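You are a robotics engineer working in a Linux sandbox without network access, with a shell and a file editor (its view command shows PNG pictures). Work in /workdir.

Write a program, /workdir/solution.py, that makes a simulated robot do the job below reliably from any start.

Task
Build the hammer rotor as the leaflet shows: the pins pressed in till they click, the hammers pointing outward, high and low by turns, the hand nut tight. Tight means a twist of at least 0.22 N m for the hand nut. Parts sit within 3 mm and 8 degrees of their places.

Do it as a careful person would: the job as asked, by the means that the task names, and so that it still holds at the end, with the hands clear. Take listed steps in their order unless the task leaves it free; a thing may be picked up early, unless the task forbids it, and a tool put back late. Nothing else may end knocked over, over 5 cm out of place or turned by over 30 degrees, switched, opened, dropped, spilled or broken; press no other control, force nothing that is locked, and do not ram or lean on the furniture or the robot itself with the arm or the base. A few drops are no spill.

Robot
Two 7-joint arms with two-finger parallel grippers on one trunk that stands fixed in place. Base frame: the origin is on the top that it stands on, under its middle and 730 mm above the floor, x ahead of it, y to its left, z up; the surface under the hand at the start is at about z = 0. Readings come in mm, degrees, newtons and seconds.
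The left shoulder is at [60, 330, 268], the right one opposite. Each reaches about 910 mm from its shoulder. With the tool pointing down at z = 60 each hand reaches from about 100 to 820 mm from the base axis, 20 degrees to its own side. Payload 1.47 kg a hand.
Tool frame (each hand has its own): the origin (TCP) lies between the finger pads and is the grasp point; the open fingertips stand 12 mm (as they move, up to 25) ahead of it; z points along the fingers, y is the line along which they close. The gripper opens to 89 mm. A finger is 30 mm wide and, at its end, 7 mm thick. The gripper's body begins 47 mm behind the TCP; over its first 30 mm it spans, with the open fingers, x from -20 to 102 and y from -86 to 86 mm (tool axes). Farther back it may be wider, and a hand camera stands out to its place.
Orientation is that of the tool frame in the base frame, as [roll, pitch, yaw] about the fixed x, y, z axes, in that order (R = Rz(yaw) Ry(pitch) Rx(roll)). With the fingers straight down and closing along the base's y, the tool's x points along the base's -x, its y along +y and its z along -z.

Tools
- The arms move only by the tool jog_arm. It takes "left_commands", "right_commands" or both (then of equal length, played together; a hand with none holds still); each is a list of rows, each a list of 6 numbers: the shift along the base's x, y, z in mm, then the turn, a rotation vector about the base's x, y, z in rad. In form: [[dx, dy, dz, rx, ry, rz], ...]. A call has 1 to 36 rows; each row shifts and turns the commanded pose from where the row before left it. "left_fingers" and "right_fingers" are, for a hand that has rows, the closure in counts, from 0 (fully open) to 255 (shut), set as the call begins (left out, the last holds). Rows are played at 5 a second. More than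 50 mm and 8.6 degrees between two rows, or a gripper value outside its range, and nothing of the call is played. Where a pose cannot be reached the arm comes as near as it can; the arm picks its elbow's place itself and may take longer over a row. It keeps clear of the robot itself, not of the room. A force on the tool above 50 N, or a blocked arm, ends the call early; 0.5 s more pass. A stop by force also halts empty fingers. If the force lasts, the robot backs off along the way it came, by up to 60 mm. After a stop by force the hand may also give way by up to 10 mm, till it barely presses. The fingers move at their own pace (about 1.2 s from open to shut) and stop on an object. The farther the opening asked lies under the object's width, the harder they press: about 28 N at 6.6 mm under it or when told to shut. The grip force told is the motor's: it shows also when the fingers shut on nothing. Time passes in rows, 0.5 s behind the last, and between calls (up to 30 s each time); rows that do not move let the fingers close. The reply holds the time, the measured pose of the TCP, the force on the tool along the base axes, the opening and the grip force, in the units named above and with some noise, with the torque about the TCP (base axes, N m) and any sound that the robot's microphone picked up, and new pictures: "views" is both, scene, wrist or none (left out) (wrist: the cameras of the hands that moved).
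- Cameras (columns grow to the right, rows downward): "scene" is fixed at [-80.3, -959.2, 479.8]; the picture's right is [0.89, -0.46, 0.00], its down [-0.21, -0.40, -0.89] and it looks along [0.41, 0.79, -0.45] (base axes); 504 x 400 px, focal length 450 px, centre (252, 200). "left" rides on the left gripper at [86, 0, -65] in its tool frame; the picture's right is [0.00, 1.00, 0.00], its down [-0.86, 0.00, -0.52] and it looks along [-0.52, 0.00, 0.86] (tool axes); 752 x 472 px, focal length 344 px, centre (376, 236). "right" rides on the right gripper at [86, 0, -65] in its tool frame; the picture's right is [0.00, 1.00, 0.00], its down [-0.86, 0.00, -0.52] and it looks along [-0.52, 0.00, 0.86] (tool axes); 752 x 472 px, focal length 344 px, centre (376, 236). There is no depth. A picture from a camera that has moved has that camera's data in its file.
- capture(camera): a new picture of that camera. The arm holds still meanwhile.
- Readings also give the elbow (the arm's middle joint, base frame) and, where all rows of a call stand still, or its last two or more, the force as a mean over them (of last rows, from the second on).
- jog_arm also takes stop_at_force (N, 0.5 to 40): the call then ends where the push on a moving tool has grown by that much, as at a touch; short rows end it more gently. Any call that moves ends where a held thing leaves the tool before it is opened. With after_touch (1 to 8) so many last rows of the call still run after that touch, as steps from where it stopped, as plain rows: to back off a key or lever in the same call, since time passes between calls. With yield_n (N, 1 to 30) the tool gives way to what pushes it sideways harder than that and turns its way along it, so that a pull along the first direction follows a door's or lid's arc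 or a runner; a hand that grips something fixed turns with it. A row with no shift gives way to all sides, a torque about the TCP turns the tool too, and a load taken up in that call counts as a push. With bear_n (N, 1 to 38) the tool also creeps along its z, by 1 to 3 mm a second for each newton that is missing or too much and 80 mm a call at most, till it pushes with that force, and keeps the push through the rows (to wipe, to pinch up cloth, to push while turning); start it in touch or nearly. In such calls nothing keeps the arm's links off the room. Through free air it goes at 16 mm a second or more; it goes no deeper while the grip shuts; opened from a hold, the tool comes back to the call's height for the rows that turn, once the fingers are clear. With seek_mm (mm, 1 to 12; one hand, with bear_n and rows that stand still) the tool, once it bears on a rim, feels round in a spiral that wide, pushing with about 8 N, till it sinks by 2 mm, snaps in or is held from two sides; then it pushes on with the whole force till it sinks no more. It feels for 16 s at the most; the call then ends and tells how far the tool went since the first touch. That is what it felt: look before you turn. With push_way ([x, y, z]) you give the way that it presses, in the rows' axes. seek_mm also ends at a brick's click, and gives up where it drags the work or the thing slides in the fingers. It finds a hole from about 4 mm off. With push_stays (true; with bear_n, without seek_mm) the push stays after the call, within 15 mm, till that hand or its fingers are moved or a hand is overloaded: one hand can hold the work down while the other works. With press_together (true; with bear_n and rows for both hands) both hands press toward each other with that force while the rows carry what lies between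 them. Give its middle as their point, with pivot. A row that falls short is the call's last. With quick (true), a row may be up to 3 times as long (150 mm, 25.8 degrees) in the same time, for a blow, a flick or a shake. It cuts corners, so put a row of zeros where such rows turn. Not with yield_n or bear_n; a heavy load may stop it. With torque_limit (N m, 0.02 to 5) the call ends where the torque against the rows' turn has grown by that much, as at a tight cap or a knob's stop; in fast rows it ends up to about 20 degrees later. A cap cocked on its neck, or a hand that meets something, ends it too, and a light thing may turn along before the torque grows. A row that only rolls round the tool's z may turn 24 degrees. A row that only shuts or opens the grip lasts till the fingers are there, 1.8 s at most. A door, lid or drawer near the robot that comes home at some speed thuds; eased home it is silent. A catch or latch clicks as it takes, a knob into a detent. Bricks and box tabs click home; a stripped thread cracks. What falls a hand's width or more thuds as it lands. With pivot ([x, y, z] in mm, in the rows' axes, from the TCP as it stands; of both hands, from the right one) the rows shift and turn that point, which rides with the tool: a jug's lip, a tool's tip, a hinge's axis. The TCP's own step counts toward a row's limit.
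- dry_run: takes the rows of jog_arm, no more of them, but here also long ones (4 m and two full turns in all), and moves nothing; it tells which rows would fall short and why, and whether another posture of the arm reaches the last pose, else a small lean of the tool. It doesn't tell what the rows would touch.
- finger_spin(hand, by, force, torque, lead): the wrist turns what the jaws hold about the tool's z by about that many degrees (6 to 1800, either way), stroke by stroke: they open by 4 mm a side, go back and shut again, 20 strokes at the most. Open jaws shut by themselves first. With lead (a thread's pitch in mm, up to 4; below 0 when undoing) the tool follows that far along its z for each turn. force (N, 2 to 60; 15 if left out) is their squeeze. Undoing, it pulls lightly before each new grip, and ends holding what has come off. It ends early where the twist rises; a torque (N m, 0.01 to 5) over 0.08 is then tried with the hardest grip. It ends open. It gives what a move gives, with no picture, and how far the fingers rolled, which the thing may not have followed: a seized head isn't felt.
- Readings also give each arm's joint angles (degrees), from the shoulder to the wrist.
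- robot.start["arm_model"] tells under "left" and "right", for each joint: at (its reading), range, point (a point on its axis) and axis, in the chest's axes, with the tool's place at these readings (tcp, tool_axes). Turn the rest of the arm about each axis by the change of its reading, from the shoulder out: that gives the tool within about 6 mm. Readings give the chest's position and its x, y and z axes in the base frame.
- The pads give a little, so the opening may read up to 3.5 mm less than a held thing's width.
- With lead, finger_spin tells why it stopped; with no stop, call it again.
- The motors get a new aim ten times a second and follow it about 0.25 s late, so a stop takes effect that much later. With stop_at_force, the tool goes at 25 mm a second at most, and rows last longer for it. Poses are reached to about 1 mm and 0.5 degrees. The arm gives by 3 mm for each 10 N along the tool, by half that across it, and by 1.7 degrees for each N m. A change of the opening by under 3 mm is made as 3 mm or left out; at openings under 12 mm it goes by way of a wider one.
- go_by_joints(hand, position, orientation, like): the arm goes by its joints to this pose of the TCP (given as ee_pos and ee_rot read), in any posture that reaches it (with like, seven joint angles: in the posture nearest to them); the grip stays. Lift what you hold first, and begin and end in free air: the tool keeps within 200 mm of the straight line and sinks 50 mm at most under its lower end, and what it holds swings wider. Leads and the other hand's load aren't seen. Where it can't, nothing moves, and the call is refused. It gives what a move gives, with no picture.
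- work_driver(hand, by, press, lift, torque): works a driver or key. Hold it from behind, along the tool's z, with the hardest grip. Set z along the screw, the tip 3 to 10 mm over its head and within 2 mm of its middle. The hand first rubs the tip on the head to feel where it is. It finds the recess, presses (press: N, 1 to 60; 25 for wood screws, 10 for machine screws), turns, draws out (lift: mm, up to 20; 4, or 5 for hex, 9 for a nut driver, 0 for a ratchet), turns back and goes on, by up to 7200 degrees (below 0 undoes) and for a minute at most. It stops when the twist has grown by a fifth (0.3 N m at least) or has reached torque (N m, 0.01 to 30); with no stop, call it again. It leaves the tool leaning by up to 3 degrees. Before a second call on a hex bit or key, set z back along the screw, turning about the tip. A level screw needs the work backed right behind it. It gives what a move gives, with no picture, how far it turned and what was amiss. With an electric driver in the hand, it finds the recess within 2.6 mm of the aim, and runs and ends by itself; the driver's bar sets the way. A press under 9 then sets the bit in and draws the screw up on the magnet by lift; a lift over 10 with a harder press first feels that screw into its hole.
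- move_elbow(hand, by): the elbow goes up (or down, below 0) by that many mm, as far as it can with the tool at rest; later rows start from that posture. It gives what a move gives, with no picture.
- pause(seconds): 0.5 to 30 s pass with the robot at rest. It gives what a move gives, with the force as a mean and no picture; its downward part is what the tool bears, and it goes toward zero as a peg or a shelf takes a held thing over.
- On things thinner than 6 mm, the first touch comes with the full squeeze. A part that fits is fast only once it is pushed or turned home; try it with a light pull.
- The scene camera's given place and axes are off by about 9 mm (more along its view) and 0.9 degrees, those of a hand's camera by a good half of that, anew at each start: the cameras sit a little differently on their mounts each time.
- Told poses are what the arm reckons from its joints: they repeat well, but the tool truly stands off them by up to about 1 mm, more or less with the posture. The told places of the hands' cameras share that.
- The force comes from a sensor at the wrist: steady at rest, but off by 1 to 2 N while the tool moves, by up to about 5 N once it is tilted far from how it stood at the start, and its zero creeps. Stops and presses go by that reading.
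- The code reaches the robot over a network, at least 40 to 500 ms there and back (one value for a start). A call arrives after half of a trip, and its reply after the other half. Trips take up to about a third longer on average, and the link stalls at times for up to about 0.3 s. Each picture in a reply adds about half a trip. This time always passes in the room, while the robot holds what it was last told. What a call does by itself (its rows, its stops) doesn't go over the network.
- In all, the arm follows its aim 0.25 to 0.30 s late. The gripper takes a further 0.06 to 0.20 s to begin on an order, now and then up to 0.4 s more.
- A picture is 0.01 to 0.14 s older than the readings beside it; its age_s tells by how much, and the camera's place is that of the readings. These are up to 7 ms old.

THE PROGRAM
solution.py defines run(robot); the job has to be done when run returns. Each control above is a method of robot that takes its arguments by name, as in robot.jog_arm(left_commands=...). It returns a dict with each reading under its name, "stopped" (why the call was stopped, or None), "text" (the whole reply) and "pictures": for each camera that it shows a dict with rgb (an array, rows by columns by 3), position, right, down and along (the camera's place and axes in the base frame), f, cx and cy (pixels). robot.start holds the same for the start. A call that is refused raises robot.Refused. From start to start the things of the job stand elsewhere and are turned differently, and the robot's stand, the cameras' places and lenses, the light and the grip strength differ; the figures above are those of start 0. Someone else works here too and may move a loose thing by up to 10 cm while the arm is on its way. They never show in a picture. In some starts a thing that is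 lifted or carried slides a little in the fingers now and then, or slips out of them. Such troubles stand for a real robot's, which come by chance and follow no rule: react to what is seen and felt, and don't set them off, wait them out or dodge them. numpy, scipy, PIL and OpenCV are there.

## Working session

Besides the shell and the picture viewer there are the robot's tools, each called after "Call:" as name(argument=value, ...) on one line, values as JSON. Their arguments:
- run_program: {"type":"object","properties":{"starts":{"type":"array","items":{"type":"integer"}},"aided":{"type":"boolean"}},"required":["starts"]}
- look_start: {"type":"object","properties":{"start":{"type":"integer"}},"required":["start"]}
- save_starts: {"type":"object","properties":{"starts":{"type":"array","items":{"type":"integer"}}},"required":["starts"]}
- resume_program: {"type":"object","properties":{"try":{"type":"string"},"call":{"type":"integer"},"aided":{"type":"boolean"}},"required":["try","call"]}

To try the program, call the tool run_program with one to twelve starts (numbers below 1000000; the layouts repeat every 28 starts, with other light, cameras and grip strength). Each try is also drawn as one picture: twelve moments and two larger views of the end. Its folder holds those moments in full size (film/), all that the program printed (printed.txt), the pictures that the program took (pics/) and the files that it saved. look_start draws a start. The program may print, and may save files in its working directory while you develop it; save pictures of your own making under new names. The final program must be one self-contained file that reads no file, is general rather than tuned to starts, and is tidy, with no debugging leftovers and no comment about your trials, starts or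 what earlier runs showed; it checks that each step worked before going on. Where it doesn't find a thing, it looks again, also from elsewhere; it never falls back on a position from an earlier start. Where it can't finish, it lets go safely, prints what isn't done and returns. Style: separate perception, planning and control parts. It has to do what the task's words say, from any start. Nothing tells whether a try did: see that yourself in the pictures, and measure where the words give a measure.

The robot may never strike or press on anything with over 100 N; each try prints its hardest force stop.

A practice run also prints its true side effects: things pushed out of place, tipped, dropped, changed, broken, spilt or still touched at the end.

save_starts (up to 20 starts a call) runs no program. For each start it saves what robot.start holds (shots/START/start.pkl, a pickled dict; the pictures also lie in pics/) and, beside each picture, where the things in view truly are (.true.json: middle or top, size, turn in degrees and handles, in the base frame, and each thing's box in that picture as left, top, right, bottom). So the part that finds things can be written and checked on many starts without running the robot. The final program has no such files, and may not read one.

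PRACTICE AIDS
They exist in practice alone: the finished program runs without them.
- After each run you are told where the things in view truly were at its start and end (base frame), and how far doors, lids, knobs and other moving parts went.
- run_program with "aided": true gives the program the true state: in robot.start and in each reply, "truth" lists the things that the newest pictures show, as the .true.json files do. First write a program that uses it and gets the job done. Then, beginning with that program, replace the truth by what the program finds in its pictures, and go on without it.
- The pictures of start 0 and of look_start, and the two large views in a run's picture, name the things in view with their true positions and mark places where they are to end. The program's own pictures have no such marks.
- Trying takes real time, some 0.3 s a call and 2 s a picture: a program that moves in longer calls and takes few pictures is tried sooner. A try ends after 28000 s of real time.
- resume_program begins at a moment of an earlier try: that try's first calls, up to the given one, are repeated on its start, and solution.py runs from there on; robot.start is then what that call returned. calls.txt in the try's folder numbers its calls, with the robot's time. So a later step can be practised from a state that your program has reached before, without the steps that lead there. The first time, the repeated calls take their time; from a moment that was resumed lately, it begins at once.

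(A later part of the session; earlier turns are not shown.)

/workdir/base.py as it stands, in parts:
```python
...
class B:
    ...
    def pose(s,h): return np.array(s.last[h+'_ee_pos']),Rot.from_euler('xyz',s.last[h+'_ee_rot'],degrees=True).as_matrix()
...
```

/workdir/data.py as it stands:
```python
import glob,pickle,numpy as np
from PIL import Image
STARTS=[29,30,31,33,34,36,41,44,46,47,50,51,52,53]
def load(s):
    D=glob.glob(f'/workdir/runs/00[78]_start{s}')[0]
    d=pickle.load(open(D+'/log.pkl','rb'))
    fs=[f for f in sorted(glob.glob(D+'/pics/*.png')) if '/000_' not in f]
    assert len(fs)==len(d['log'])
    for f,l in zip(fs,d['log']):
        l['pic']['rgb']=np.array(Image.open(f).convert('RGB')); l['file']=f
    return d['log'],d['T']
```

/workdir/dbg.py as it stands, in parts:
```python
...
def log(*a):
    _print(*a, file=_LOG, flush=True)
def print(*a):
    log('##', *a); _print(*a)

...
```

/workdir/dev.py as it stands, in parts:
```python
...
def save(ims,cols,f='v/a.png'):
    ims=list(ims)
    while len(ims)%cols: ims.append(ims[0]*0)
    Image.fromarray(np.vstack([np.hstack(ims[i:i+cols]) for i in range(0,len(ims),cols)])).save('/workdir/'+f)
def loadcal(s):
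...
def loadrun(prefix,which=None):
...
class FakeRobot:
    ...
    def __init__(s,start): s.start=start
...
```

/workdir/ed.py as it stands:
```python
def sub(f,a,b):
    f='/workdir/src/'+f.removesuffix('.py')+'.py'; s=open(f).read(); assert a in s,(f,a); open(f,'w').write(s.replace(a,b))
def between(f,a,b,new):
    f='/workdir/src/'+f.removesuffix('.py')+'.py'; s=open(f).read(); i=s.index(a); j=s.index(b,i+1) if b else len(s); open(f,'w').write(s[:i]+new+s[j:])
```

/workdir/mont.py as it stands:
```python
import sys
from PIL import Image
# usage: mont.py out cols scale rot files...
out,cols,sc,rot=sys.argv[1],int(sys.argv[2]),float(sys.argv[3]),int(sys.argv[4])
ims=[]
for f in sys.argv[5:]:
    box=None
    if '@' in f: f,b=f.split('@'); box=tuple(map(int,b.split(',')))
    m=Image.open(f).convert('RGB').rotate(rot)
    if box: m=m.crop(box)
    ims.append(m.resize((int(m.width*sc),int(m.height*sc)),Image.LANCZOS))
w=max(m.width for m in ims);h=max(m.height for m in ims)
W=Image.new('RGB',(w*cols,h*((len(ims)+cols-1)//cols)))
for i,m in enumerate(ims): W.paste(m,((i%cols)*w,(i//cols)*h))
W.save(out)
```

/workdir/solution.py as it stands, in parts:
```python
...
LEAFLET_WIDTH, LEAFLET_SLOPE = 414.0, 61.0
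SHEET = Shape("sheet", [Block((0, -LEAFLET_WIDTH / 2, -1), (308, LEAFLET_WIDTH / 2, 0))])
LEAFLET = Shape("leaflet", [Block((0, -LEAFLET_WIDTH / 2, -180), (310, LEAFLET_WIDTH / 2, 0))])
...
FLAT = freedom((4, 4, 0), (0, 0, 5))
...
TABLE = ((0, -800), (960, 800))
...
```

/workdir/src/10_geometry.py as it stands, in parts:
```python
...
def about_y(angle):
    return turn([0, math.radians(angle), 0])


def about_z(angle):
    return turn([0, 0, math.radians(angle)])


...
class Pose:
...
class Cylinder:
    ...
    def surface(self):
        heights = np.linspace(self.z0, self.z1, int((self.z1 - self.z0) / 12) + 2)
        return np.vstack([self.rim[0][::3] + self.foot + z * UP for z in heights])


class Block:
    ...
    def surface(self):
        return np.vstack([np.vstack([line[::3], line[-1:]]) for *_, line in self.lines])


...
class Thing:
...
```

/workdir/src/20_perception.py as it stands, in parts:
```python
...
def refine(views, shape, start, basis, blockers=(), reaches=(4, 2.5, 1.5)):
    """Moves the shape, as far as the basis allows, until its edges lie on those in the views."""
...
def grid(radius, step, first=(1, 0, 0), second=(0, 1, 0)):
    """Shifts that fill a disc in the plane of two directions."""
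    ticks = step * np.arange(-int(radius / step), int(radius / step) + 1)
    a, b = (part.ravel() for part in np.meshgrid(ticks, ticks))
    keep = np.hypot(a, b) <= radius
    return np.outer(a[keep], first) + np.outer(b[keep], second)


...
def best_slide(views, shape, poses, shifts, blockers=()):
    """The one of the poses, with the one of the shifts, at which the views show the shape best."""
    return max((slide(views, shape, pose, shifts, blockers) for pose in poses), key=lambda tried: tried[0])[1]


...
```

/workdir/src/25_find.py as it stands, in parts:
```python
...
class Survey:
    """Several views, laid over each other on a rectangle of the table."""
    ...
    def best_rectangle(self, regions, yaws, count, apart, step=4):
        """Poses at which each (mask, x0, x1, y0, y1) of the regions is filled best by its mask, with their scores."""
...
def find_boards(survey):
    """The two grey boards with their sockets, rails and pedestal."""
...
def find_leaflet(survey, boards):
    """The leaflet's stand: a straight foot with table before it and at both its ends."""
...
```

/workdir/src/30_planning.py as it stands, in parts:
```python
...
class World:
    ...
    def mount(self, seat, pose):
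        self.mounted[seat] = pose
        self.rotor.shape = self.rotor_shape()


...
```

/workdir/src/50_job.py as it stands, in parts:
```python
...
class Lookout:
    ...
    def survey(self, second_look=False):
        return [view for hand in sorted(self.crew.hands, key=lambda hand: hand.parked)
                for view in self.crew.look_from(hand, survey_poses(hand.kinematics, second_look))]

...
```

```bash
cd /workdir && cat src/50_job.py; cat dbg.py
```

```text
# ======================================================================================
# The job: looking round, and building the rotor step by step
# ======================================================================================

TABLE = ((0, -800), (960, 800))
ATTEMPTS = 8


class Lookout:
    """Keeps the world up to date by taking the hand cameras to where they see it."""

    def __init__(self, crew):
        self.crew, self.world = crew, crew.world

    def survey(self, second_look=False):
        return [view for hand in sorted(self.crew.hands, key=lambda hand: hand.parked)
                for view in self.crew.look_from(hand, survey_poses(hand.kinematics, second_look))]

    def look_round(self, hand, point, distance=300, count=3, skew=0):
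        return self.crew.look_from(hand, plan_views(self.world, hand.kinematics, point, distance, count, skew=skew))

    def calibrate(self, hand):
        """Finds the true mount of a hand camera from views of the bare hub."""
        rotor = self.world.rotor
        for _ in range(3):
            point = rotor.pose.p + 40 * UP
            views = self.look_round(hand, point, 350, 2, 25) + self.look_round(hand, point, 225, 3, -25)
            if len(views) >= 3 and (pose := calibrate(views, rotor.pose)):
                rotor.pose = pose
                return
            rotor.pose = find_hub(views[-2:]) or rotor.pose
        raise Mishap(f"the {hand.side} camera does not see the hub well")

    def get_bearings(self):
        world = self.world
        for hand in self.crew.hands:
            self.crew.unwind(hand)
        views = self.survey()
        if not (hub := find_hub(views) or find_hub(self.survey(second_look=True))):
            raise Mishap("the rotor hub is not to be seen")
        world.rotor = Thing(world.rotor_shape(), hub)
        world.fixtures = world.body + find_fixtures(Survey(views, *TABLE))
        for hand in sorted(self.crew.hands, key=lambda hand: hand.parked):
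            self.calibrate(hand)
        self.take_stock(views if length(world.rotor.pose.p - hub.p) < 30 else self.survey())

    def take_stock(self, views):
        """Finds everything in the views, and looks again from elsewhere if something is missing."""
        self.read_table(views)
        if any(map(self.world.missing, PART_COUNTS)):
            self.read_table(views + self.survey(second_look=True))

    def read_table(self, views):
        world = self.world
        survey = Survey(views, *TABLE)
        world.table = survey.table
        world.fixtures = max(world.body + find_fixtures(survey), world.fixtures, key=len)
        if (fit := find_rotor(survey, world.rotor)).quality > SEEN:
            world.rotor.pose = fit.pose
        known, world.parts = world.parts, []
        wanted = {shape: world.missing(shape) for shape in PART_COUNTS}
        world.parts = find_parts(survey, world.things(), wanted, known, world.doubts)

    def rotor_is_there(self, views, blockers=()):
        """Corrects the rotor's pose from the views; False if they do not show it about there."""
        fit = track(views, self.world.rotor, blockers)
        if fit.quality > SEEN and fit.points > 100:
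            self.world.rotor.pose = fit.pose
            return True
        return False

    def look_for_rotor(self, hand):
        """Finds the rotor from several sides; returns those views."""
        rotor = self.world.rotor
        views = self.look_round(hand, rotor.pose.p + 40 * UP, 310)
        fit = find_rotor(Survey(views, rotor.pose.p[:2] - 200, rotor.pose.p[:2] + 200), rotor) if views else Fit(rotor.pose)
        if fit.quality < SEEN:
            raise Mishap("the rotor is not where it was")
        rotor.pose = fit.pose
        return views

    def is_seated(self, views, seat, least=SEEN):
        """Whether the views show a part on that seat; if so, it counts as part of the rotor from now on."""
        fit = find_seated(views, self.world, seat)
        off = fit.pose.p - (swung(seat, wrap(fit.pose.yaw - seat.pose.yaw), 4) if seat.shape is HAMMER else seat.pose).p
        if fit.quality < least or length(off[:2]) > 3 or not -3 < off[2] < 3.5 + NUT_TRAVEL * (seat.shape is NUT):
            return False
        self.world.mount(seat, {HAMMER: fit.pose, NUT: seat.pose.raised(off[2])}.get(seat.shape, seat.pose))
        return True

    def check_seat(self, hand, seat):
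        """Makes sure, from where the hand is or else from all round, that a part sits on its seat."""
        views = [hand.look()]
        if not (self.rotor_is_there(views, [Thing(seat.shape, self.world.rotor.pose @ seat.pose)])
                and self.is_seated(views, seat)):
            views = self.look_for_rotor(hand)
            if not self.is_seated(views, seat):
                raise Mishap("it is not to be seen on its seat")
        self.watch_hammers(views)

    def watch_hammers(self, views):
        for seat in [seat for seat in self.world.mounted if seat.shape is HAMMER]:
            fit = find_seated(views, self.world, seat)
            if fit.quality > 0.45 and fit.points > 40:
                self.world.mount(seat, fit.pose)


class Job:
    def __init__(self, robot):
        self.crew = Crew(robot)
        self.hands, self.world = self.crew.hands, self.crew.world
        self.lookout = Lookout(self.crew)
        self.seats = [seat for step in leaflet_steps() for seat in step]
        self.clicked = set()
        self.tight = False

    def take(self, hand, part, grasp):
        """Picks up a part from over it; False if it has moved, so that the grasp must be planned anew."""
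        fit = track([hand.look()], part, self.world.things([part]))
        tool = fit.pose @ part.pose.inverse() @ grasp.tool
        try:
            if fit.quality < SEEN:
                raise Mishap(f"the {part.shape.name} is not where it was")
            part.pose = fit.pose
            if length(tool.p - grasp.tool.p) > 3.5:
                return False
            reach_in(hand, tool)
            close_on(hand, grasp.width)
        except Mishap:
            self.world.doubts.append(part.pose.p)
            self.world.failed_grasps.append((hand, grasp.tool))
            hand.move(grasp.hover)
            raise
        self.world.parts.remove(part)
        place = hand.pose.into((tool @ grasp.inhand).p) * [1, 0, 1]
        hand.load, hand.load_width = Thing(part.shape, Pose(place, grasp.inhand.R)), grasp.width
        if not hand.move(hand.aim.raised(30), 8) or not hand.load:
            raise Mishap(f"the {part.shape.name} did not come up in the fingers")
        return True

    def set_down(self, hand):
        """Puts the load on a free spot, upright if the grasp allows it."""
        load = hand.load
        for tool in itertools.islice(plan_set_down(self.world, hand.kinematics, load, hand.load_width, hand.aim), 12):
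            if self.crew.go(hand, tool.raised(30), onward=[tool]):
                if load.shape is PIN and (tool @ load.pose).tilt < 45:
                    lower_onto(hand, tool, SOCKETS.top - BOARD_TOP, 6)
                else:
                    hand.feel_to(tool.raised(-4), 4, 12)
                release(hand, 40)
                pose = side_up(load.shape, tool @ load.pose)
                if pose.R[2, 2] > 0.7:
                    pose = upright(*pose.p[:2], support_heights(pose.p, self.world.fixtures) - load.shape.bottom, pose.yaw)
                self.world.parts.append(Thing(load.shape, pose))
                return
        raise Mishap(f"there is no room to set the {load.shape.name} down")

    def go_to_part(self, seat):
        """Takes a hand over the handiest part for a seat, or else over a part that is in the way of one.

        Returns the hand, the part, the grasp, and whether that grasp takes the part straight to the seat.
        """
        world = self.world
        parts = sorted(world.loose(seat.shape), key=lambda part: part.pose.tilt + length(part.pose.p - world.rotor.pose.p) / 100)
        in_the_way = sorted((other for other in world.parts if other not in parts and gap(other, parts, 40) < 40),
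                            key=lambda other: gap(other, parts, 40))
        for suits, part in [(True, part) for part in parts] + [(False, part) for part in parts + in_the_way]:
            for hand, grasp in plan_fetch(world, self.hands, part, seat) if suits else plan_restage(world, self.hands, part):
                if self.crew.go(hand, grasp.hover, grasp.opening, [grasp.tool, grasp.tool.raised(30)]):
                    return hand, part, grasp, suits
                world.failed_grasps.append((hand, grasp.tool))
        world.failed_grasps.clear()
        world.doubts += [part.pose.p for part in parts]
        raise Mishap(f"no {seat.shape.name} {'can be reached' if parts else 'is to be seen'}")

    def fetch(self, seat):
        """Returns a hand that holds a part for the seat; a part that lies badly is first set down better."""
        for _ in range(6):
            hand, part, grasp, suits = self.go_to_part(seat)
            if self.take(hand, part, grasp):
                if suits:
                    return hand
                self.set_down(hand)
        raise Mishap(f"no {seat.shape.name} could be taken the right way up")

    def line_up(self, hand, seat):
        """Brings the load over its seat, as the camera sees both; returns the tool pose that seats it."""
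        world = self.world
        for _ in range(4):
            load = hand.load
            spin = load and choose_spin(world, hand.kinematics, seat, load.pose, hand.angles[6])
            planned = spin is not None and tool_at_seat(world, seat, spin, load.pose)
            if not planned or not self.crew.go(hand, over_seat(planned, seat), onward=[planned]):
                raise Mishap("the hand cannot bring it to its seat")
            view = hand.look()
            fit = find_load(view, load, [world.rotor])
            if not hand.load or fit.quality < SEEN:
                raise Mishap("it does not lie in the fingers as it did")
            load.pose = fit.pose
            if not self.lookout.rotor_is_there([view], hand.held()):
                self.lookout.look_for_rotor(hand)
            elif length(((tool := tool_at_seat(world, seat, spin, load.pose)).p - planned.p)[:2]) < 3:
                return tool
        raise Mishap("the part and its seat do not stay in line")

    def put_on(self, hand, seat):
        """Lowers the load onto its seat and lets go of it there."""
        rest, enough = {NUT: (NUT_TRAVEL, 1.6), PIN: (2, 4)}.get(seat.shape, (0, 6))
        for _ in range(3):
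            tool = self.line_up(hand, seat)
            hand.heard_click = False
            if lower_onto(hand, tool.raised(rest), entry_height(seat) - rest, enough) or not hand.load:
                break
            hand.feel_to(hand.aim.at_height(over_seat(tool, seat).p[2]), 12, 25)
        else:
            raise Mishap("it does not go onto its seat")
        if hand.load and seat.shape is PIN and not hand.heard_click:
            hand.feel_to(hand.aim.raised(-12), 14, 6)
        if hand.load and seat.shape is NUT:
            self.start_thread(hand)
        release(hand, max(140 - hand.pose.p[2], 35))
        if hand.heard_click:
            self.clicked.add(seat)

    def start_thread(self, hand):
        """Turns the held nut about the shaft as far as the wrist allows, so that its thread catches."""
        hub, poses = self.world.rotor.pose, []
        for angle in range(8, 200, 8):
            pose = hub @ upright(0, 0, -NUT_PITCH * angle / 360, -angle) @ hub.inverse() @ hand.aim
            if (hand.kinematics.posture(pose, self.world.fixtures) is None
                    or gap(Thing(hand_shape(hand.opening + 10), pose), self.world.fixtures) < 15):
                break
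            poses.append(pose)
        hand.play(poses, torque_limit=0.15)

    def fill(self, seat):
        if seat not in self.world.mounted:
            hand = self.fetch(seat)
            self.put_on(hand, seat)
            self.lookout.check_seat(hand, seat)
        if seat.shape is PIN and seat not in self.clicked:
            self.press_home(seat)
        self.point_hammers()

    def press_home(self, seat):
        top = self.world.rotor.pose.out(seat.pose.p + PIN.top * UP)
        for hand in sorted(self.hands, key=lambda hand: hand.parked):
            tool = Pose(top + 64 * UP, about_z(hand.aim.yaw + 180) @ FINGERS_DOWN)
            hand.heard_click = False
            if (length(hand.pose.p - tool.p) < 10 or self.crew.go(hand, tool)) and press_pin(hand, top):
                self.clicked.add(seat)
                return
        raise Mishap("it does not click home")

    def point_hammers(self):
        """Swings each hammer that has turned on its pin outward again."""
        for seat in [seat for seat in self.world.mounted if seat.shape is HAMMER]:
            for attempt in itertools.count():
                if abs(wrap(self.world.mounted[seat].yaw - seat.pose.yaw)) < (5 if attempt < 3 else 7.5):
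                    break
                if attempt == 3:
                    raise Mishap(f"{seat.label} does not point outward")
                self.swing_hammer(seat)

    def swing_hammer(self, seat):
        for hand in self.crew.nearest_first(self.world.rotor.pose.p):
            arc = plan_swing(self.world, hand.kinematics, seat)
            if arc and self.crew.go(hand, arc[0].at_height(150), 38, arc[::len(arc) - 1]):
                if not hand.feel_to(arc[0], 5, 25):
                    hand.set_opening(GRIPS[HAMMER][0] + 2.5)
                    hand.play(arc[1:], stop_at_force=10)
                    hand.set_opening(38)
                hand.move(hand.aim.at_height(150))
                self.lookout.check_seat(hand, seat)
                return

    def tighten(self, seat):
        """Screws the nut down until it withstands the twist, and looks whether it lies on the washer."""
        world = self.world
        for hand in self.crew.nearest_first(world.rotor.pose.p):
            tool, stroke = plan_stroke(world, hand.kinematics, world.rotor.pose @ world.mounted[seat])
            onward = [screwed(tool, angle) for angle in np.linspace(0, stroke, 4)]
            if stroke >= 70 and self.crew.go(hand, tool.raised(35), GRIPS[NUT][0] + 14, onward):
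                break
        else:
            raise Mishap("no hand can turn it")
        before = world.rotor.pose
        if not self.lookout.rotor_is_there([hand.look()]):
            raise Mishap("the rotor is not where it was")
        tool = tool.shifted(world.rotor.pose.p - before.p)
        reach_in(hand, tool)
        twist = screw_down(hand, tool, stroke, world.mounted[seat].p[2] - seat.pose.p[2] + 3)
        hand.move(hand.aim.raised(35))
        world.mount(seat, seat.pose)
        views = self.lookout.look_for_rotor(hand)
        self.lookout.watch_hammers(views)
        if not self.lookout.is_seated(views, seat) or world.mounted[seat].p[2] > seat.pose.p[2] + 2.5:
            raise Mishap("it does not lie on the washer")
        if twist < TIGHT:
            raise Mishap(f"it withstood only {twist:.2f} N m")
        self.tight = True
        print(f"The hand nut withstood {twist:.2f} N m.")

    def finish(self, seat):
        if not self.tight:
            self.tighten(seat)
        self.point_hammers()

    def recover(self, seat):
        """Frees the hands and looks at everything afresh, closely where the trouble was."""
        hand = min(self.hands, key=lambda hand: hand.parked)
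        place = (hand.pose @ upright(0, 0, fingertip(hand.opening))).at_height(20).p
        if hand.load:
            self.set_down(hand)
        views = self.lookout.look_round(hand, place)
        if (seat not in self.world.mounted and length((place - self.world.rotor.pose.out(seat.pose.p))[:2]) < 30
                and self.lookout.rotor_is_there(views) and self.lookout.is_seated(views, seat, CLEARLY_SEEN)):
            return
        self.lookout.take_stock(views + self.lookout.survey())

    def persist(self, label, step, seat=None):
        """Does a step, and after a mishap tries it again; the work at a seat from a fresh look at things."""
        for attempt in range(ATTEMPTS):
            try:
                if attempt and seat:
                    self.recover(seat)
                return step(seat) if seat else step()
            except Mishap as mishap:
                print(f"{label}: {mishap}")
        raise Mishap(f"Gave up at: {label}")

    def build(self):
        self.persist("first look", self.lookout.get_bearings)
        for seat in self.seats:
            self.persist(seat.label, self.fill, seat)
        self.persist("tightening the hand nut", self.finish, self.seats[-1])

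    def clear_hands(self):
        """Lets go of anything held where it cannot fall, and takes the arms out of the way."""
        for hand in self.hands:
            with suppress(Mishap):
                if hand.load:
                    self.set_down(hand)
            with suppress(Mishap):
                if hand.load:
                    hand.feel_to(hand.aim.at_height(0), 4, 25)
                    release(hand, 40)
                self.crew.park(hand)

    def undone(self):
        return ([f"{seat.label} is not on the rotor" for seat in self.seats if seat not in self.world.mounted]
                + [f"{seat.label} has not clicked" for seat in self.world.mounted
                   if seat.shape is PIN and seat not in self.clicked]
                + ["the hand nut is not tight"] * (not self.tight))


def run(robot):
    job = Job(robot)
    try:
        job.build()
        print("The rotor is built.")
    except Mishap as mishap:
        print(mishap, *job.undone(), sep="\nNot done: ")
    finally:
        job.clear_hands()


# ---- development harness ----
import pickle, time, base64, traceback, re
np.set_printoptions(precision=2, suppress=True, linewidth=200)
_SHAPES = {v.name: v for v in list(globals().values()) if isinstance(v, Shape)}
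_LOG = open('log.txt', 'w')
_print = print
def log(*a):
    _print(*a, file=_LOG, flush=True)
def print(*a):
    log('##', *a); _print(*a)

class Logged:
    def __init__(self, robot):
        self._r, self.start, self.Refused, self.n = robot, robot.start, robot.Refused, 0
    def __getattr__(self, name):
        f = getattr(self._r, name)
        def call(**kw):
            r = f(**kw); self.n += 1
            if r.get('pictures') and 'truth' in r: _TRUTH[:] = r['truth']
            side = kw.get('hand') or ('left' if 'left_commands' in kw else 'right' if 'right_commands' in kw else self.__dict__.get('last', 'left'))
            self.last = side
            args = {k: (len(v) if 'commands' in k else v) for k, v in kw.items() if k not in ('like', 'position', 'orientation')}
            if name == 'dry_run':
                if 'fall short' in r['text']: log(self.n, name, args, r['text'][:400])
            else:
                extra = [l for l in r['text'].split('\n') if not re.match(r'(time|left_|right_|chest|left joints|right joints)', l)]
                log(self.n, 't%.0f cpu%.0f' % (r.get('time', -1), time.process_time()), name, args, r.get(side + '_ee_pos'), r.get(side + '_ee_rot'), 'F', r.get(side + '_force'), 'T', r.get(side + '_torque'),
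                    'w', r.get(side + '_grip_width'), r.get(side + '_finger_force'), 'q', np.round(r.get(side + '_joint angles')).astype(int).tolist(), 'ez%d' % r[side + '_elbow'][2], 'STOP' if r['stopped'] else '', '|', ' '.join(extra).replace("; the commanded pose now lies on the row's line, as far along as the tool got", '').replace('the force on the tool changed by as much as was asked', 'asked force')[:500])
            return r
        return call

def dump(job):
    w = job.world
    t = lambda x: (x.shape.name, x.pose.p.tolist(), x.pose.R.tolist())
    return dict(fixtures=[t(x) for x in w.fixtures], parts=[t(x) for x in w.parts], rotor=t(w.rotor) if w.rotor else None,
                members=[t(x) for x in w.rotor.shape.members] if w.rotor else [],
                mounted={s.label: (p.p.tolist(), p.R.tolist()) for s, p in w.mounted.items()}, clicked=[s.label for s in job.clicked], tight=job.tight,
                hands={h.side: (h.mount.error.p.tolist(), h.mount.error.R.tolist(), h.mount.known, h.parked, t(h.load) if h.load else None, h.load_width) for h in job.hands})

class _Bare:
    def is_bare(self, p, r): return 150 < p[0] < 620

def restore(job, d):
    w = job.world
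    P = lambda p, R: Pose(np.array(p), np.array(R))
    t = lambda x: Thing(_SHAPES[x[0]], P(*x[1:]))
    w.fixtures, w.parts = [t(x) for x in d['fixtures']], [t(x) for x in d['parts']]
    S = {s.label: s for s in job.seats}
    w.mounted = {S[k]: P(*v) for k, v in d['mounted'].items()}
    w.rotor = Thing(w.rotor_shape(), P(*d['rotor'][1:])) if d['rotor'] else None
    w.table = _Bare()
    job.clicked, job.tight = {S[k] for k in d['clicked']}, d['tight']
    for h in job.hands:
        p, R, k, parked, load, h.load_width = d['hands'][h.side]
        h.mount.error, h.mount.known, h.parked, h.load = P(p, R), k, parked, t(load) if load else None

_REC = []
_TRUTH = []
def mark(job, tag=''):
    _REC.append(dict(n=job.hands[0].robot.n, tag=tag, state=dump(job)))
    log('== mark', job.hands[0].robot.n, tag, 'cpu%.0f wall%.0f' % (time.process_time(), time.time() - _T0))
_T0 = time.time()

def spy(name, after, owner=None):
    f = getattr(owner, name) if owner else globals()[name]
    def g(*a, **k):
        r = f(*a, **k)
        try: after(r, *a, **k)
        except Exception: log(traceback.format_exc())
        return r
    setattr(owner, name, g) if owner else globals().__setitem__(name, g)
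def _d(a, b): return '%s %s' % ((a.p - b.p).round(1), np.degrees(rotvec_of(a.R @ b.R.T)).round(1))
def _q(f): return 'q%.2f n%d' % (f.quality, f.points)
def _true(name, p):
    c = [t for t in _TRUTH if t['name'].endswith(name)]
    if not c: return ''
    t = min(c, key=lambda t: length(np.array(t['centre']) - p))
    return 'TRUE-est %s y%s T%s' % ((np.array(t['centre']) - p).round(1), t.get('yaw'), t.get('tilt'))
spy('track', lambda r, v, t, *a, **k: log('  # track', t.shape.name, _d(r.pose, t.pose), _q(r), _true('hub' if t.shape.name == 'rotor' else t.shape.name, r.pose.p + 53 * UP * (t.shape.name == 'rotor'))))
spy('find_load', lambda r, v, l, *a: log('  # load', _d(r.pose, l.pose), _q(r), _true(l.shape.name, (v.tool @ r.pose).p)))
spy('find_seated', lambda r, v, w, s: log('  # seated', s.label, _d(s.pose.inverse() @ r.pose, upright(0, 0, 0)), _q(r)))
spy('find_rotor', lambda r, s, t: log('  # find_rotor', _d(r.pose, t.pose), _q(r)))
spy('find_hub', lambda r, v: log('  # find_hub', r and r.p))
spy('calibrate', lambda r, v, g: log('  # calibrate', len(v), r and _d(r, g), v[0].mount.error.p, [round(judge([x], HUB, r or g).quality, 2) for x in v]))
spy('find_parts', lambda r, s, th, *a: log('  # parts', *['%s %s%s q%.2f;' % (p.shape.name[:5], ','.join('%.0f' % c for c in p.pose.p), ' T%d' % p.pose.tilt * int(p.pose.tilt > 1), judge(s.views_of(p.pose.p, th), p.shape, p.pose, th).quality) for p in sorted(r, key=lambda p: p.shape.name)]))
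spy('read_table', lambda r, lo, v: log('  # fixtures', [(t.shape.name, t.pose.p.round().tolist(), round(t.pose.yaw)) for t in lo.world.fixtures[3:]]), Lookout)
spy('go_to_part', lambda r, j, s: log('  # plan', s.label, r[0].side, r[1].pose.p.round(), 'T%d' % r[1].pose.tilt, 'direct' if r[3] else 'RESTAGE', 'lean%d' % r[2].tool.tilt, r[2].inhand.p, 'cost%.1f' % r[2].cost), Job)
spy('lower_onto', lambda r, h, t, e, n: log('  # lowered', r, (h.pose.p - t.p).round(1), 'entry', round(e, 1)))
spy('persist', lambda r, j, label, *a: mark(j, 'done ' + label), Job)
spy('fetch', lambda r, j, s: mark(j, 'holding ' + s.label), Job)
spy('set_down', lambda r, j, h: mark(j, 'set down'), Job)
_recover = Job.recover
def _rec(job, seat): mark(job, 'recover'); _recover(job, seat)
Job.recover = _rec

def run(robot):
    robot = Logged(robot)
    robot.n = OFFSET
    job = Job(robot)
    init = View.__init__
    def recording(self, picture, mount, tool, opening):
        init(self, picture, mount, tool, opening)
        _REC.append(dict(n=robot.n, tag='view', side=[h.side for h in job.hands if h.mount is mount][0], pic={k: v for k, v in picture.items() if k != 'rgb'},
                         tool=(tool.p, tool.R), opening=opening, state=dump(job), truth=list(_TRUTH)))
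    View.__init__ = recording
    try:
        if STATE:
            restore(job, STATE); job.lookout.get_bearings = lambda: None
        main(job)
    except Exception:
        print(traceback.format_exc())
    mark(job, 'end')
    import resource; log('maxrss', resource.getrusage(resource.RUSAGE_SELF).ru_maxrss // 1024)
    pickle.dump(dict(rec=_REC, start={**{k: v for k, v in robot.start.items() if k != 'pictures'}, 'arm_model': ARM_MODEL or robot.start['arm_model']}), open('rec.pkl', 'wb'))
```

```bash
cd /workdir && cat dev.py t20.py t21.py lg; ls runs | tail -30; ls v/*.pkl
```

```text
import glob,sys,time
from data import *
for f in sorted(glob.glob('/workdir/src/*.py')): exec(compile(open(f).read(),f,'exec'),globals())
np.set_printoptions(precision=2,suppress=True,linewidth=200)
def mkview(l,mounts):
    h=l['h']; r=l['read']
    return View(l['pic'],mounts[h],Pose(np.array(r[h+'_ee_pos']),Rotation.from_euler('xyz',r[h+'_ee_rot'],degrees=True).as_matrix()),r[h+'_grip_width'])
def draw(view,things,centre=None,r=100,size=400,blockers=(),gain=1.3):
    if centre is None: c=np.array([376,236]); w,h=376,236; k=size/752
    else: c=view.project(np.array(centre,float)).round(); w=h=r; k=size/(2*r)
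    M=np.array([[k,0,-k*(c[0]-w)],[0,k,-k*(c[1]-h)]],float)
    im=cv2.warpAffine(np.clip(view.rgb*gain,0,255).astype('uint8'),M,(int(2*w*k),int(2*h*k)),flags=cv2.INTER_CUBIC)
    for t in things:
        _,px,_=view.outline(t.shape,t.pose,[b for b in blockers if b is not t])
        for p in px@M[:,:2].T+M[:,2]: cv2.circle(im,tuple(np.round(p).astype(int).tolist()),1 if k>1.5 else 0,(0,255,0),-1)
    return im
def save(ims,cols,f='v/a.png'):
    ims=list(ims)
    while len(ims)%cols: ims.append(ims[0]*0)
    Image.fromarray(np.vstack([np.hstack(ims[i:i+cols]) for i in range(0,len(ims),cols)])).save('/workdir/'+f)
def loadcal(s):
    import os
    L,T=load(s); M={h:Mount() for h in('left','right')}
    for l in L: l['v']=mkview(l,M)
    f=f'/workdir/v/cal{s}.pkl'
    if os.path.exists(f):
        for h,(p,R,k) in pickle.load(open(f,'rb')).items(): M[h].error=Pose(p,R); M[h].known=k
    else:
        for h in M:
            ls=[l for l in L if l['tag']=='calib' and l['h']==h]
            t=[t for t in ls[-1]['truth'] if t['name']=='rotor hub'][0]
            ls=[l for l in ls if l['truth'][0]['centre']==t['centre']]
            g=upright(*t['centre'][:2],0,t['yaw'])
            ls+=[l for l in L if l['tag']=='survey' and l['h']==h and l['truth'][0]['centre']==t['centre'] and len(l['v'].outline(HUB,g)[0])>220 and hub_in_view(l['v'],g).quality>.6]
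            t0=time.time(); p=calibrate([l['v'] for l in ls],upright(*t['centre'][:2],0,t['yaw']))
            if p is None: print(s,h,len(ls),M[h].error.p,np.degrees(rotvec_of(M[h].error.R)),None if p is None else (p.p[:2]-t['centre'][:2],round(wrap(p.yaw-t['yaw']),2),np.array([judge([l['v']],HUB,p).quality for l in ls])),round(time.time()-t0,1))
        pickle.dump({h:(M[h].error.p,M[h].error.R,M[h].known) for h in M},open(f,'wb'))
    return L,T
SH={'hammer pin':PIN,'long spacer':LONG,'short spacer':SHORT,'mill hammer':HAMMER,'rotor disc':DISC,'rotor washer':WASHER,'hand nut':NUT,'rotor hub':HUB}
def world(s):
    N={v.name:v for v in globals().values() if isinstance(v,Shape)}
    return [Thing(N[n],Pose(p,R)) for n,p,R in pickle.load(open(f'/workdir/v/world{s}.pkl','rb'))]
def loadrun(prefix,which=None):
    D=sorted(glob.glob(f'/workdir/runs/{prefix}*'))[-1]
    R=pickle.load(open(D+'/rec.pkl','rb'))['rec']; V=[r for r in R if r['tag']=='view']
    fs=[f for f in sorted(glob.glob(D+'/pics/*.png')) if '/000_' not in f][-len(V):]
    N={v.name:v for v in globals().values() if isinstance(v,Shape)}
    P=lambda p,R: Pose(np.array(p),np.array(R)); t=lambda x: Thing(N[x[0]],P(*x[1:]))
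    M={h:Mount() for h in('left','right')}
    for h in M: p,Rm,k,*_=R[-1]['state']['hands'][h]; M[h].error=P(p,Rm); M[h].known=k
    out={}
    for r,f in zip(V,fs):
        if which is not None and r['n'] not in which: continue
        r['pic']['rgb']=np.array(Image.open(f).convert('RGB')); v=View(r['pic'],M[r['side']],Pose(*r['tool']),r['opening']); d=r['state']
        v.side=r['side']; v.file=f; v.rgb=r['pic']['rgb']; v.truth=r.get('truth'); v.parts=[t(x) for x in d['parts']]; v.fixtures=[t(x) for x in d['fixtures']]
        v.rotor=Thing(Group('rotor',[t(x) for x in d['members']]),P(*d['rotor'][1:])) if d['rotor'] else None
        l=d['hands'][v.side][4]; v.load=l and Thing(N[l[0]],v.tool@P(*l[1:])); v.things=[x for x in v.parts+v.fixtures[3:]+[v.rotor,v.load] if x]
        out[r['n']]=v
    return out
class FakeRobot:
    Refused=RuntimeError
    def __init__(s,start): s.start=start
def loadjob(prefix,call):
    """Job with the state that a run had at that call."""
    D=sorted(glob.glob(f'/workdir/runs/{prefix}*'))[-1]
    R=pickle.load(open(D+'/rec.pkl','rb')); r=[r for r in R['rec'] if r['n']<=call][-1]
    src=open('/workdir/dbg.py').read(); g=globals()
    g['_SHAPES']={v.name:v for v in list(g.values()) if isinstance(v,Shape)}
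    exec(src[src.index('class _Bare'):src.index('_REC = []')],g)
    job=Job(FakeRobot(R['start'])); restore(job,r['state'])
    for h in job.hands: h.aim=h.pose=rest_pose(h.kinematics)
    return job
from dev import *
import pickle
def plans(job,parts=None):
    w=job.world; out=[]
    for p in parts or w.parts:
        seats=[s for s in job.seats if s.shape is p.shape]; seat=([s for s in seats if s not in w.mounted] or seats)[0]; t=time.time()
        r=next(plan_fetch(w,job.hands,p,seat),None); k='D'
        if r is None: r=next(plan_restage(w,job.hands,p),None); k='R'
        if r and k=='R': k+='' if best_release(p.shape,r[1].inhand,r[1].width)[3] else 'lie'
        if not r or k!='D' or p.pose.tilt>45 or time.time()-t>3: out.append('%s %s T%d %s %.0fs'%(p.shape.name[:5],p.pose.p.round().astype(int).tolist(),p.pose.tilt,r and k+r[0].side[0]+'%d'%r[1].tool.tilt,time.time()-t))
    return '; '.join(out)
if __name__=='__main__':
  for run in sys.argv[1:]:
    R=pickle.load(open(f'runs/{run}/rec.pkl','rb'))['rec']
    ns=[r['n'] for r in R if r['tag']=='view']; ds=[r['n'] for r in R if r['tag'] in('dropped','recover')]
    d=ds[0] if ds and '25' not in run else 0
    V=list(loadrun(run,[n for n in ns if n>d][:19 if d else 16]).values())
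    job=loadjob(run,d or 86); job.world.parts=[]; job.world.fixtures=job.world.body; job.lookout.read_table(V)
    print(run,job.world.rotor.pose.p,len(job.world.parts),plans(job))
from t20 import *
import dev
src=open('dbg.py').read(); exec(src[src.index('def dump'):src.index('class _Bare')])
def getjob(run):
    import os
    R=pickle.load(open(f'runs/{run}/rec.pkl','rb'))['rec']
    ns=[r['n'] for r in R if r['tag']=='view']; ds=[r['n'] for r in R if r['tag'] in('dropped','recover')]
    d=ds[0] if ds and '25' not in run else 0
    job=loadjob(run,d or 86); f=f'v/job_{run}.pkl'
    if os.path.exists(f):
        st,bare,low=pickle.load(open(f,'rb')); dev.restore(job,st); job.world.table=TableTop(bare,low); return job
    V=list(loadrun(run,[n for n in ns if n>d][:19 if d else 16]).values())
    job.world.parts=[]; job.world.fixtures=job.world.body; job.lookout.read_table(V)
    pickle.dump((dump(job),job.world.table.bare,job.world.table.low),open(f,'wb')); return job
if __name__=='__main__':
  for run in sys.argv[1:]:
    job=getjob(run); print(run,plans(job))
#!/bin/bash
# lg [run-prefix] : compact log of a run (default newest)
d=$(ls -d /workdir/runs/${1}* | tail -1)
sed -E "s/ cpu[0-9]+//; s/'(left|right)_commands': /\1 /; s/'(left|right)_fingers': /f/; s/jog_arm //; s/ q \[[^]]*\]//; s/'//g; s/, / /g" $d/log.txt
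008_start46
008_start47
008_start50
008_start51
008_start52
009_start0
010_start0
011_start0
012_start0
013_start0
014_start0
015_start0
016_start0
017_start0
018_start0
019_start1
019_start2
019_start5
020_start0
020_start1
020_start25
020_start58
020_start59
020_start6
020_start60
020_start66
020_start67
020_start71
020_start80
020_start82
v/cal29.pkl
v/cal30.pkl
v/cal31.pkl
v/cal33.pkl
v/cal34.pkl
v/cal36.pkl
v/cal41.pkl
v/cal44.pkl
v/cal46.pkl
v/cal47.pkl
v/cal50.pkl
v/cal51.pkl
v/cal52.pkl
v/cal53.pkl
v/job_019_start2.pkl
v/job_019_start5.pkl
v/job_020_start25.pkl
v/job_020_start59.pkl
v/job_020_start80.pkl
v/parts_019_start5.pkl
v/parts_020_start25.pkl
v/parts_020_start59.pkl
v/parts_020_start80.pkl
v/parts_020_start82.pkl
v/world29.pkl
v/world30.pkl
v/world31.pkl
v/world33.pkl
v/world34.pkl
v/world36.pkl
v/world41.pkl
v/world44.pkl
v/world46.pkl
v/world47.pkl
v/world50.pkl
v/world51.pkl
v/world52.pkl
v/world53.pkl
```

```bash
cd /workdir && cat > t22.py <<'E'
from dev import *
run=sys.argv[1]
R=pickle.load(open(f'runs/{run}/rec.pkl','rb'))['rec']
ns=[r['n'] for r in R if r['tag']=='view']
V=list(loadrun(run,ns[:16]).values())
s=Survey(V,*TABLE); b=find_boards(s)
colours, table = s.colour_maps
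paper = (colours[..., 1] < -0.08) & ~table
w = LEAFLET_WIDTH / 2
regions = [(paper, 4, 40, -w, -w / 3), (paper, 4, 40, -w / 3, w / 3), (paper, 4, 40, w / 3, w),
           (table, -20, 4, -w, w), (table, 4, 40, w, w + 28), (table, 4, 40, -w - 28, -w)]
for score, foot in s.best_rectangle(regions, range(0, 360, 3), 8, 100):
    face = Pose(foot.p, foot.R @ about_y(-LEAFLET_SLOPE)); f=refine(s.views, SHEET, face, FLAT, reaches=(8, 4, 2))
    print(round(score,3),foot.p,round(foot.yaw),f.pose.p,round(f.pose.yaw),round(f.quality,2),f.points)
im=np.dstack([paper*255,table*255,np.nan_to_num(colours[...,0])*60+128]).clip(0,255).astype('uint8')[::-1,::-1]
Image.fromarray(im).save('v/a.png')
E
python3 t22.py 020_start25; python3 t22.py 020_start82;python3 t22.py 020_start25 >/dev/null
```

```text
0.363 [100.  24.   0.] 6 [98.38 18.74  0.  ] 5 0.11 1884
0.315 [344.  40.   0.] -174 [340.81  39.86   0.  ] -175 0.24 2181
0.258 [652. -20.   0.] 0 [652.23 -17.88   0.  ] 0 0.16 956
0.229 [564. 436.   0.] -93 [565.43 433.43   0.  ] -93 0.11 923
0.22 [892. -24.   0.] -177 [893.63 -21.07   0.  ] -177 0.06 800
0.201 [200.   0.   0.] 45 [198.35   2.67   0.  ] 45 0.07 2257
0.178 [796.  12.   0.] -141 [795.65  12.97   0.  ] -141 0.06 1347
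0.173 [740. -96.   0.] 54 [741.09 -98.88   0.  ] 54 0.08 1072
0.363 [ 564. -156.    0.] -3 [ 567.58 -156.11    0.  ] -1 0.49 1363
0.264 [384. 256.   0.] -87 [383.5  255.57   0.  ] -87 0.13 1969
0.261 [ 360. -580.    0.] 90 [ 356.22 -579.6     0.  ] 89 0.12 816
0.255 [484.  60.   0.] 165 [483.73  60.89   0.  ] 165 0.1 2308
0.242 [340.   8.   0.] 93 [338.44   9.42   0.  ] 93 0.2 1910
0.223 [ 364. -344.    0.] -96 [ 358.6  -342.59    0.  ] -95 0.16 1103
0.199 [348. 160.   0.] -51 [347.5  159.15   0.  ] -51 0.07 2297
0.193 [ 732. -188.    0.] 162 [ 731.47 -189.63    0.  ] 162 0.06 1191
```

View /workdir/v/a.png

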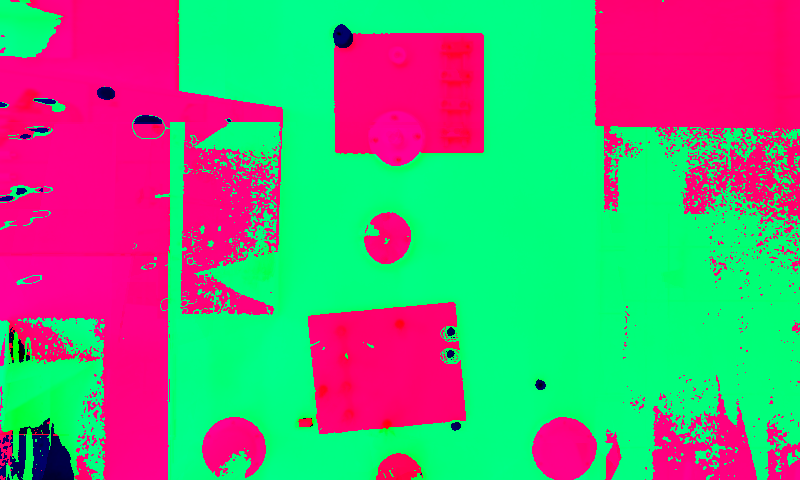

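```bash
cd /workdir && cat > t23.py <<'E'
from dev import *
def ref(self):
    rgb = np.exp(cv2.transform(self.tones.astype(np.float32), np.linalg.inv(TONE_UNIT * TONES))) - 25
    red, green, blue = cv2.split(np.log(cv2.GaussianBlur(rgb, (0, 0), 0.6) + 4))
    colours = cv2.merge([(red + green + blue) / 3, red - blue, green - (red + blue) / 2])
    return (colours-self.colours())[0,0]
for run in sys.argv[1:]:
  R=pickle.load(open(f'runs/{run}/rec.pkl','rb'))['rec']
  ns=[r['n'] for r in R if r['tag']=='view']
  V=list(loadrun(run,ns[:22]).values())
  print(run)
  for k in range(3): print(np.array([ref(v)[k] for v in V]))
  print(''.join(v.side[0] for v in V))
E
python3 t23.py 020_start25 020_start82 020_start59 020_start6
```

```text
020_start25
[4.92 4.95 4.94 4.9  4.94 4.91 4.9  4.87 4.85 4.77 4.76 4.89 4.79 4.83 4.82 4.81 4.75 4.88 4.8  4.77 4.81 4.98]
[0.09 0.09 0.1  0.1  0.1  0.1  0.11 0.11 0.16 0.15 0.16 0.16 0.16 0.16 0.17 0.17 0.16 0.16 0.17 0.16 0.16 0.1 ]
[0.05 0.05 0.05 0.05 0.05 0.06 0.06 0.06 0.04 0.04 0.05 0.05 0.05 0.05 0.05 0.05 0.05 0.05 0.05 0.05 0.05 0.06]
rrrrrrrrlllllllllllllr
020_start82
[4.67 4.65 4.69 4.78 4.8  4.61 4.71 4.68 4.86 4.72 4.79 4.83 4.77 4.69 4.86 4.85 4.75 4.67 4.78 4.8  4.75 4.78]
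[0.37 0.37 0.37 0.36 0.36 0.37 0.36 0.36 0.3  0.3  0.3  0.31 0.31 0.31 0.3  0.3  0.31 0.31 0.3  0.31 0.31 0.36]
[0.06 0.06 0.06 0.05 0.05 0.06 0.05 0.05 0.06 0.06 0.06 0.06 0.06 0.06 0.06 0.06 0.06 0.06 0.05 0.06 0.06 0.05]
rrrrrrrrlllllllllllllr
020_start59
[4.87 4.91 4.78 4.77 4.82 4.77 4.84 4.84 4.85 4.84 4.87 4.87 4.83 4.8  4.84 4.85 4.8  4.81 4.81 4.78 4.78 4.86]
[0.35 0.35 0.36 0.36 0.35 0.36 0.35 0.35 0.26 0.27 0.27 0.27 0.28 0.28 0.27 0.27 0.28 0.28 0.28 0.29 0.28 0.35]
[0.03 0.03 0.03 0.03 0.03 0.03 0.03 0.03 0.04 0.04 0.04 0.04 0.04 0.04 0.04 0.04 0.04 0.04 0.04 0.04 0.04 0.03]
rrrrrrrrlllllllllllllrTraceback (most recent call last):
  File "/workdir/t23.py", line 8, in <module>
    R=pickle.load(open(f'runs/{run}/rec.pkl','rb'))['rec']
                  ~~~~^^^^^^^^^^^^^^^^^^^^^^^^^^^^
FileNotFoundError: [Errno 2] No such file or directory: 'runs/020_start6/rec.pkl'
```

```bash
cd /workdir && python3 mont.py v/a.png 4 0.42 0 $(ls runs/020_start25/pics/*.png | grep -v '/000_' | sed -n 5,16p)
```

```text
(no output)
```

View /workdir/v/a.png

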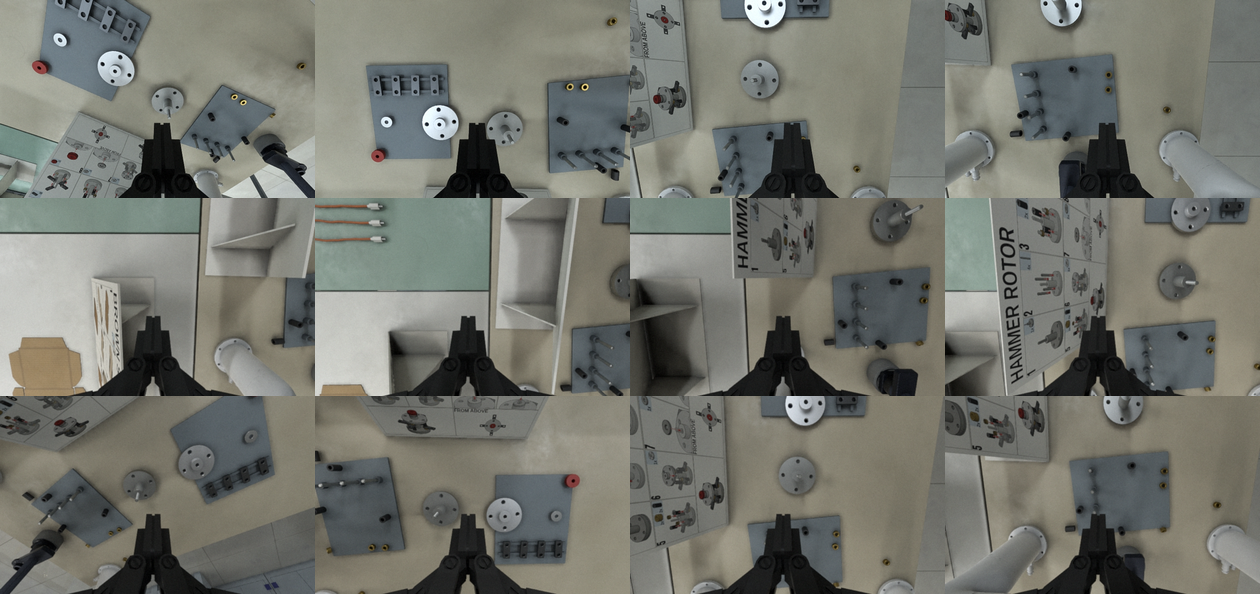

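```bash
cd /workdir && python3 - <<'E'
from ed import *
between('25_find','def find_leaflet','def find_fixtures','''def find_leaflet(survey, boards):
    """The leaflet's stand: a straight foot with table before it and at both its ends, and a sheet that rises from it."""
    colours, table = survey.colour_maps
    paper = (colours[..., 1] < -0.08).astype(np.uint8)
    for board in boards:
        corners = (board.surface()[:, 1::-1] - survey.low[::-1]) / 2
        cv2.fillConvexPoly(paper, cv2.convexHull(corners.astype(np.int32)), 0)
    w = LEAFLET_WIDTH / 2
    regions = [(paper, 4, 40, -w, -w / 3), (paper, 4, 40, -w / 3, w / 3), (paper, 4, 40, w / 3, w),
               (table, -20, 4, -w, w), (1 - paper, -20, 4, -w, w), (table, 4, 40, w, w + 28), (table, 4, 40, -w - 28, -w)]
    faces = [best_slide(survey.views, SHEET, [Pose(foot.p, foot.R @ about_z(yaw) @ about_y(-LEAFLET_SLOPE))
                                              for yaw in range(-3, 4)], grid(24, 2))
             for score, foot in survey.best_rectangle(regions, range(0, 360, 3), 5, 60) if score > 0.05]
    fits = [refine(survey.views, SHEET, face, FLAT, reaches=(5, 3, 2)) for face in faces]
    print([(f.pose.p.round().tolist(),round(f.pose.yaw),round(f.quality,2),f.points) for f in fits])
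    return [Thing(LEAFLET, fit.pose) for fit in sorted(fits, key=lambda fit: -fit.quality)[:1]]


''')
E
cat > t22.py <<'E'
from dev import *
for run in sys.argv[1:]:
  if '_' in run:
    R=pickle.load(open(f'runs/{run}/rec.pkl','rb'))['rec']
    ns=[r['n'] for r in R if r['tag']=='view']
    V=list(loadrun(run,ns[:16]).values())
  else:
    L,T=loadcal(int(run)); V=[l['v'] for l in L if l['tag']=='survey']
  for cal in (1,0):
    if not cal:
      for v in V: v.mount.__init__()
    s=Survey(V,*TABLE); b=find_boards(s); t=time.time(); print(run,end=' '); find_leaflet(s,b)
  print('%.1fs'%(time.time()-t))
E
python3 t22.py 020_start25 020_start82 020_start59 019_start2 019_start5 020_start1 020_start0 2>&1 | cut -c1-220
```

```text
020_start25 [([531.0, 242.0, 0.0], 89, 0.43, 1242), ([452.0, -400.0, 0.0], -88, 0.15, 862), ([585.0, 240.0, 0.0], 89, 0.23, 1255), ([310.0, -401.0, 0.0], -92, 0.18, 904), ([494.0, 241.0, 0.0], 88, 0.27, 1235)]
020_start25 [([527.0, 234.0, 0.0], 88, 0.34, 1239), ([312.0, -404.0, 0.0], -92, 0.14, 884), ([586.0, 232.0, 0.0], 89, 0.2, 1215), ([472.0, -405.0, 0.0], -90, 0.31, 772), ([255.0, -406.0, 0.0], -90, 0.29, 1007)]
6.7s
020_start82 [([569.0, -156.0, 0.0], -1, 0.5, 1361), ([568.0, -211.0, 0.0], 0, 0.33, 1261), ([569.0, -115.0, 0.0], -2, 0.24, 1399), ([581.0, -253.0, 0.0], 12, 0.15, 1224), ([417.0, 499.0, 0.0], 90, 0.28, 726)]
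020_start82 [([566.0, -157.0, 0.0], -1, 0.49, 1349), ([568.0, -211.0, 0.0], 2, 0.22, 1243), ([568.0, -113.0, 0.0], -2, 0.23, 1394), ([569.0, -265.0, 0.0], 2, 0.27, 1159), ([483.0, 498.0, 0.0], 90, 0.16, 643)]
7.6s
020_start59 [([562.0, -92.0, 0.0], -7, 0.55, 1405), ([368.0, -698.0, 0.0], -90, 0.53, 467), ([555.0, -145.0, 0.0], -7, 0.3, 1332), ([446.0, -698.0, 0.0], -90, 0.51, 457), ([565.0, -59.0, 0.0], -8, 0.27, 1441)]
020_start59 [([562.0, -80.0, 0.0], -8, 0.44, 1453), ([360.0, -699.0, 0.0], -90, 0.48, 463), ([560.0, -117.0, 0.0], -6, 0.25, 1387), ([548.0, -191.0, 0.0], -7, 0.33, 1337), ([570.0, -44.0, 0.0], -9, 0.2, 1483)]
7.5s
019_start2 [([580.0, -75.0, 0.0], -4, 0.49, 1440), ([578.0, -117.0, 0.0], 0, 0.21, 1374), ([584.0, -21.0, 0.0], -5, 0.25, 1456), ([676.0, 120.0, 0.0], -28, 0.14, 1079), ([594.0, -180.0, 0.0], 10, 0.14, 1304)]
019_start2 [([581.0, -81.0, 0.0], -4, 0.41, 1423), ([574.0, -134.0, 0.0], 0, 0.19, 1385), ([581.0, -48.0, 0.0], -6, 0.18, 1442), ([607.0, -203.0, 0.0], 8, 0.15, 1217), ([461.0, -751.0, 0.0], -90, 0.4, 366)]
6.8s
019_start5 [([568.0, -261.0, 0.0], 1, 0.59, 1123), ([333.0, 398.0, 0.0], 90, 0.29, 932), ([244.0, 398.0, 0.0], 90, 0.28, 993), ([480.0, 402.0, 0.0], 87, 0.18, 739), ([410.0, 400.0, 0.0], 87, 0.14, 900)]
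019_start5 [([576.0, -246.0, 0.0], 1, 0.39, 1193), ([278.0, 386.0, 0.0], 90, 0.16, 1045), ([345.0, 389.0, 0.0], 90, 0.23, 935), ([552.0, 388.0, 0.0], 90, 0.23, 822), ([489.0, 388.0, 0.0], 88, 0.18, 767)]
7.3s
Traceback (most recent call last):
  File "/workdir/t22.py", line 4, in <module>
    R=pickle.load(open(f'runs/{run}/rec.pkl','rb'))['rec']
                  ~~~~^^^^^^^^^^^^^^^^^^^^^^^^^^^^
FileNotFoundError: [Errno 2] No such file or directory: 'runs/020_start1/rec.pkl'
```

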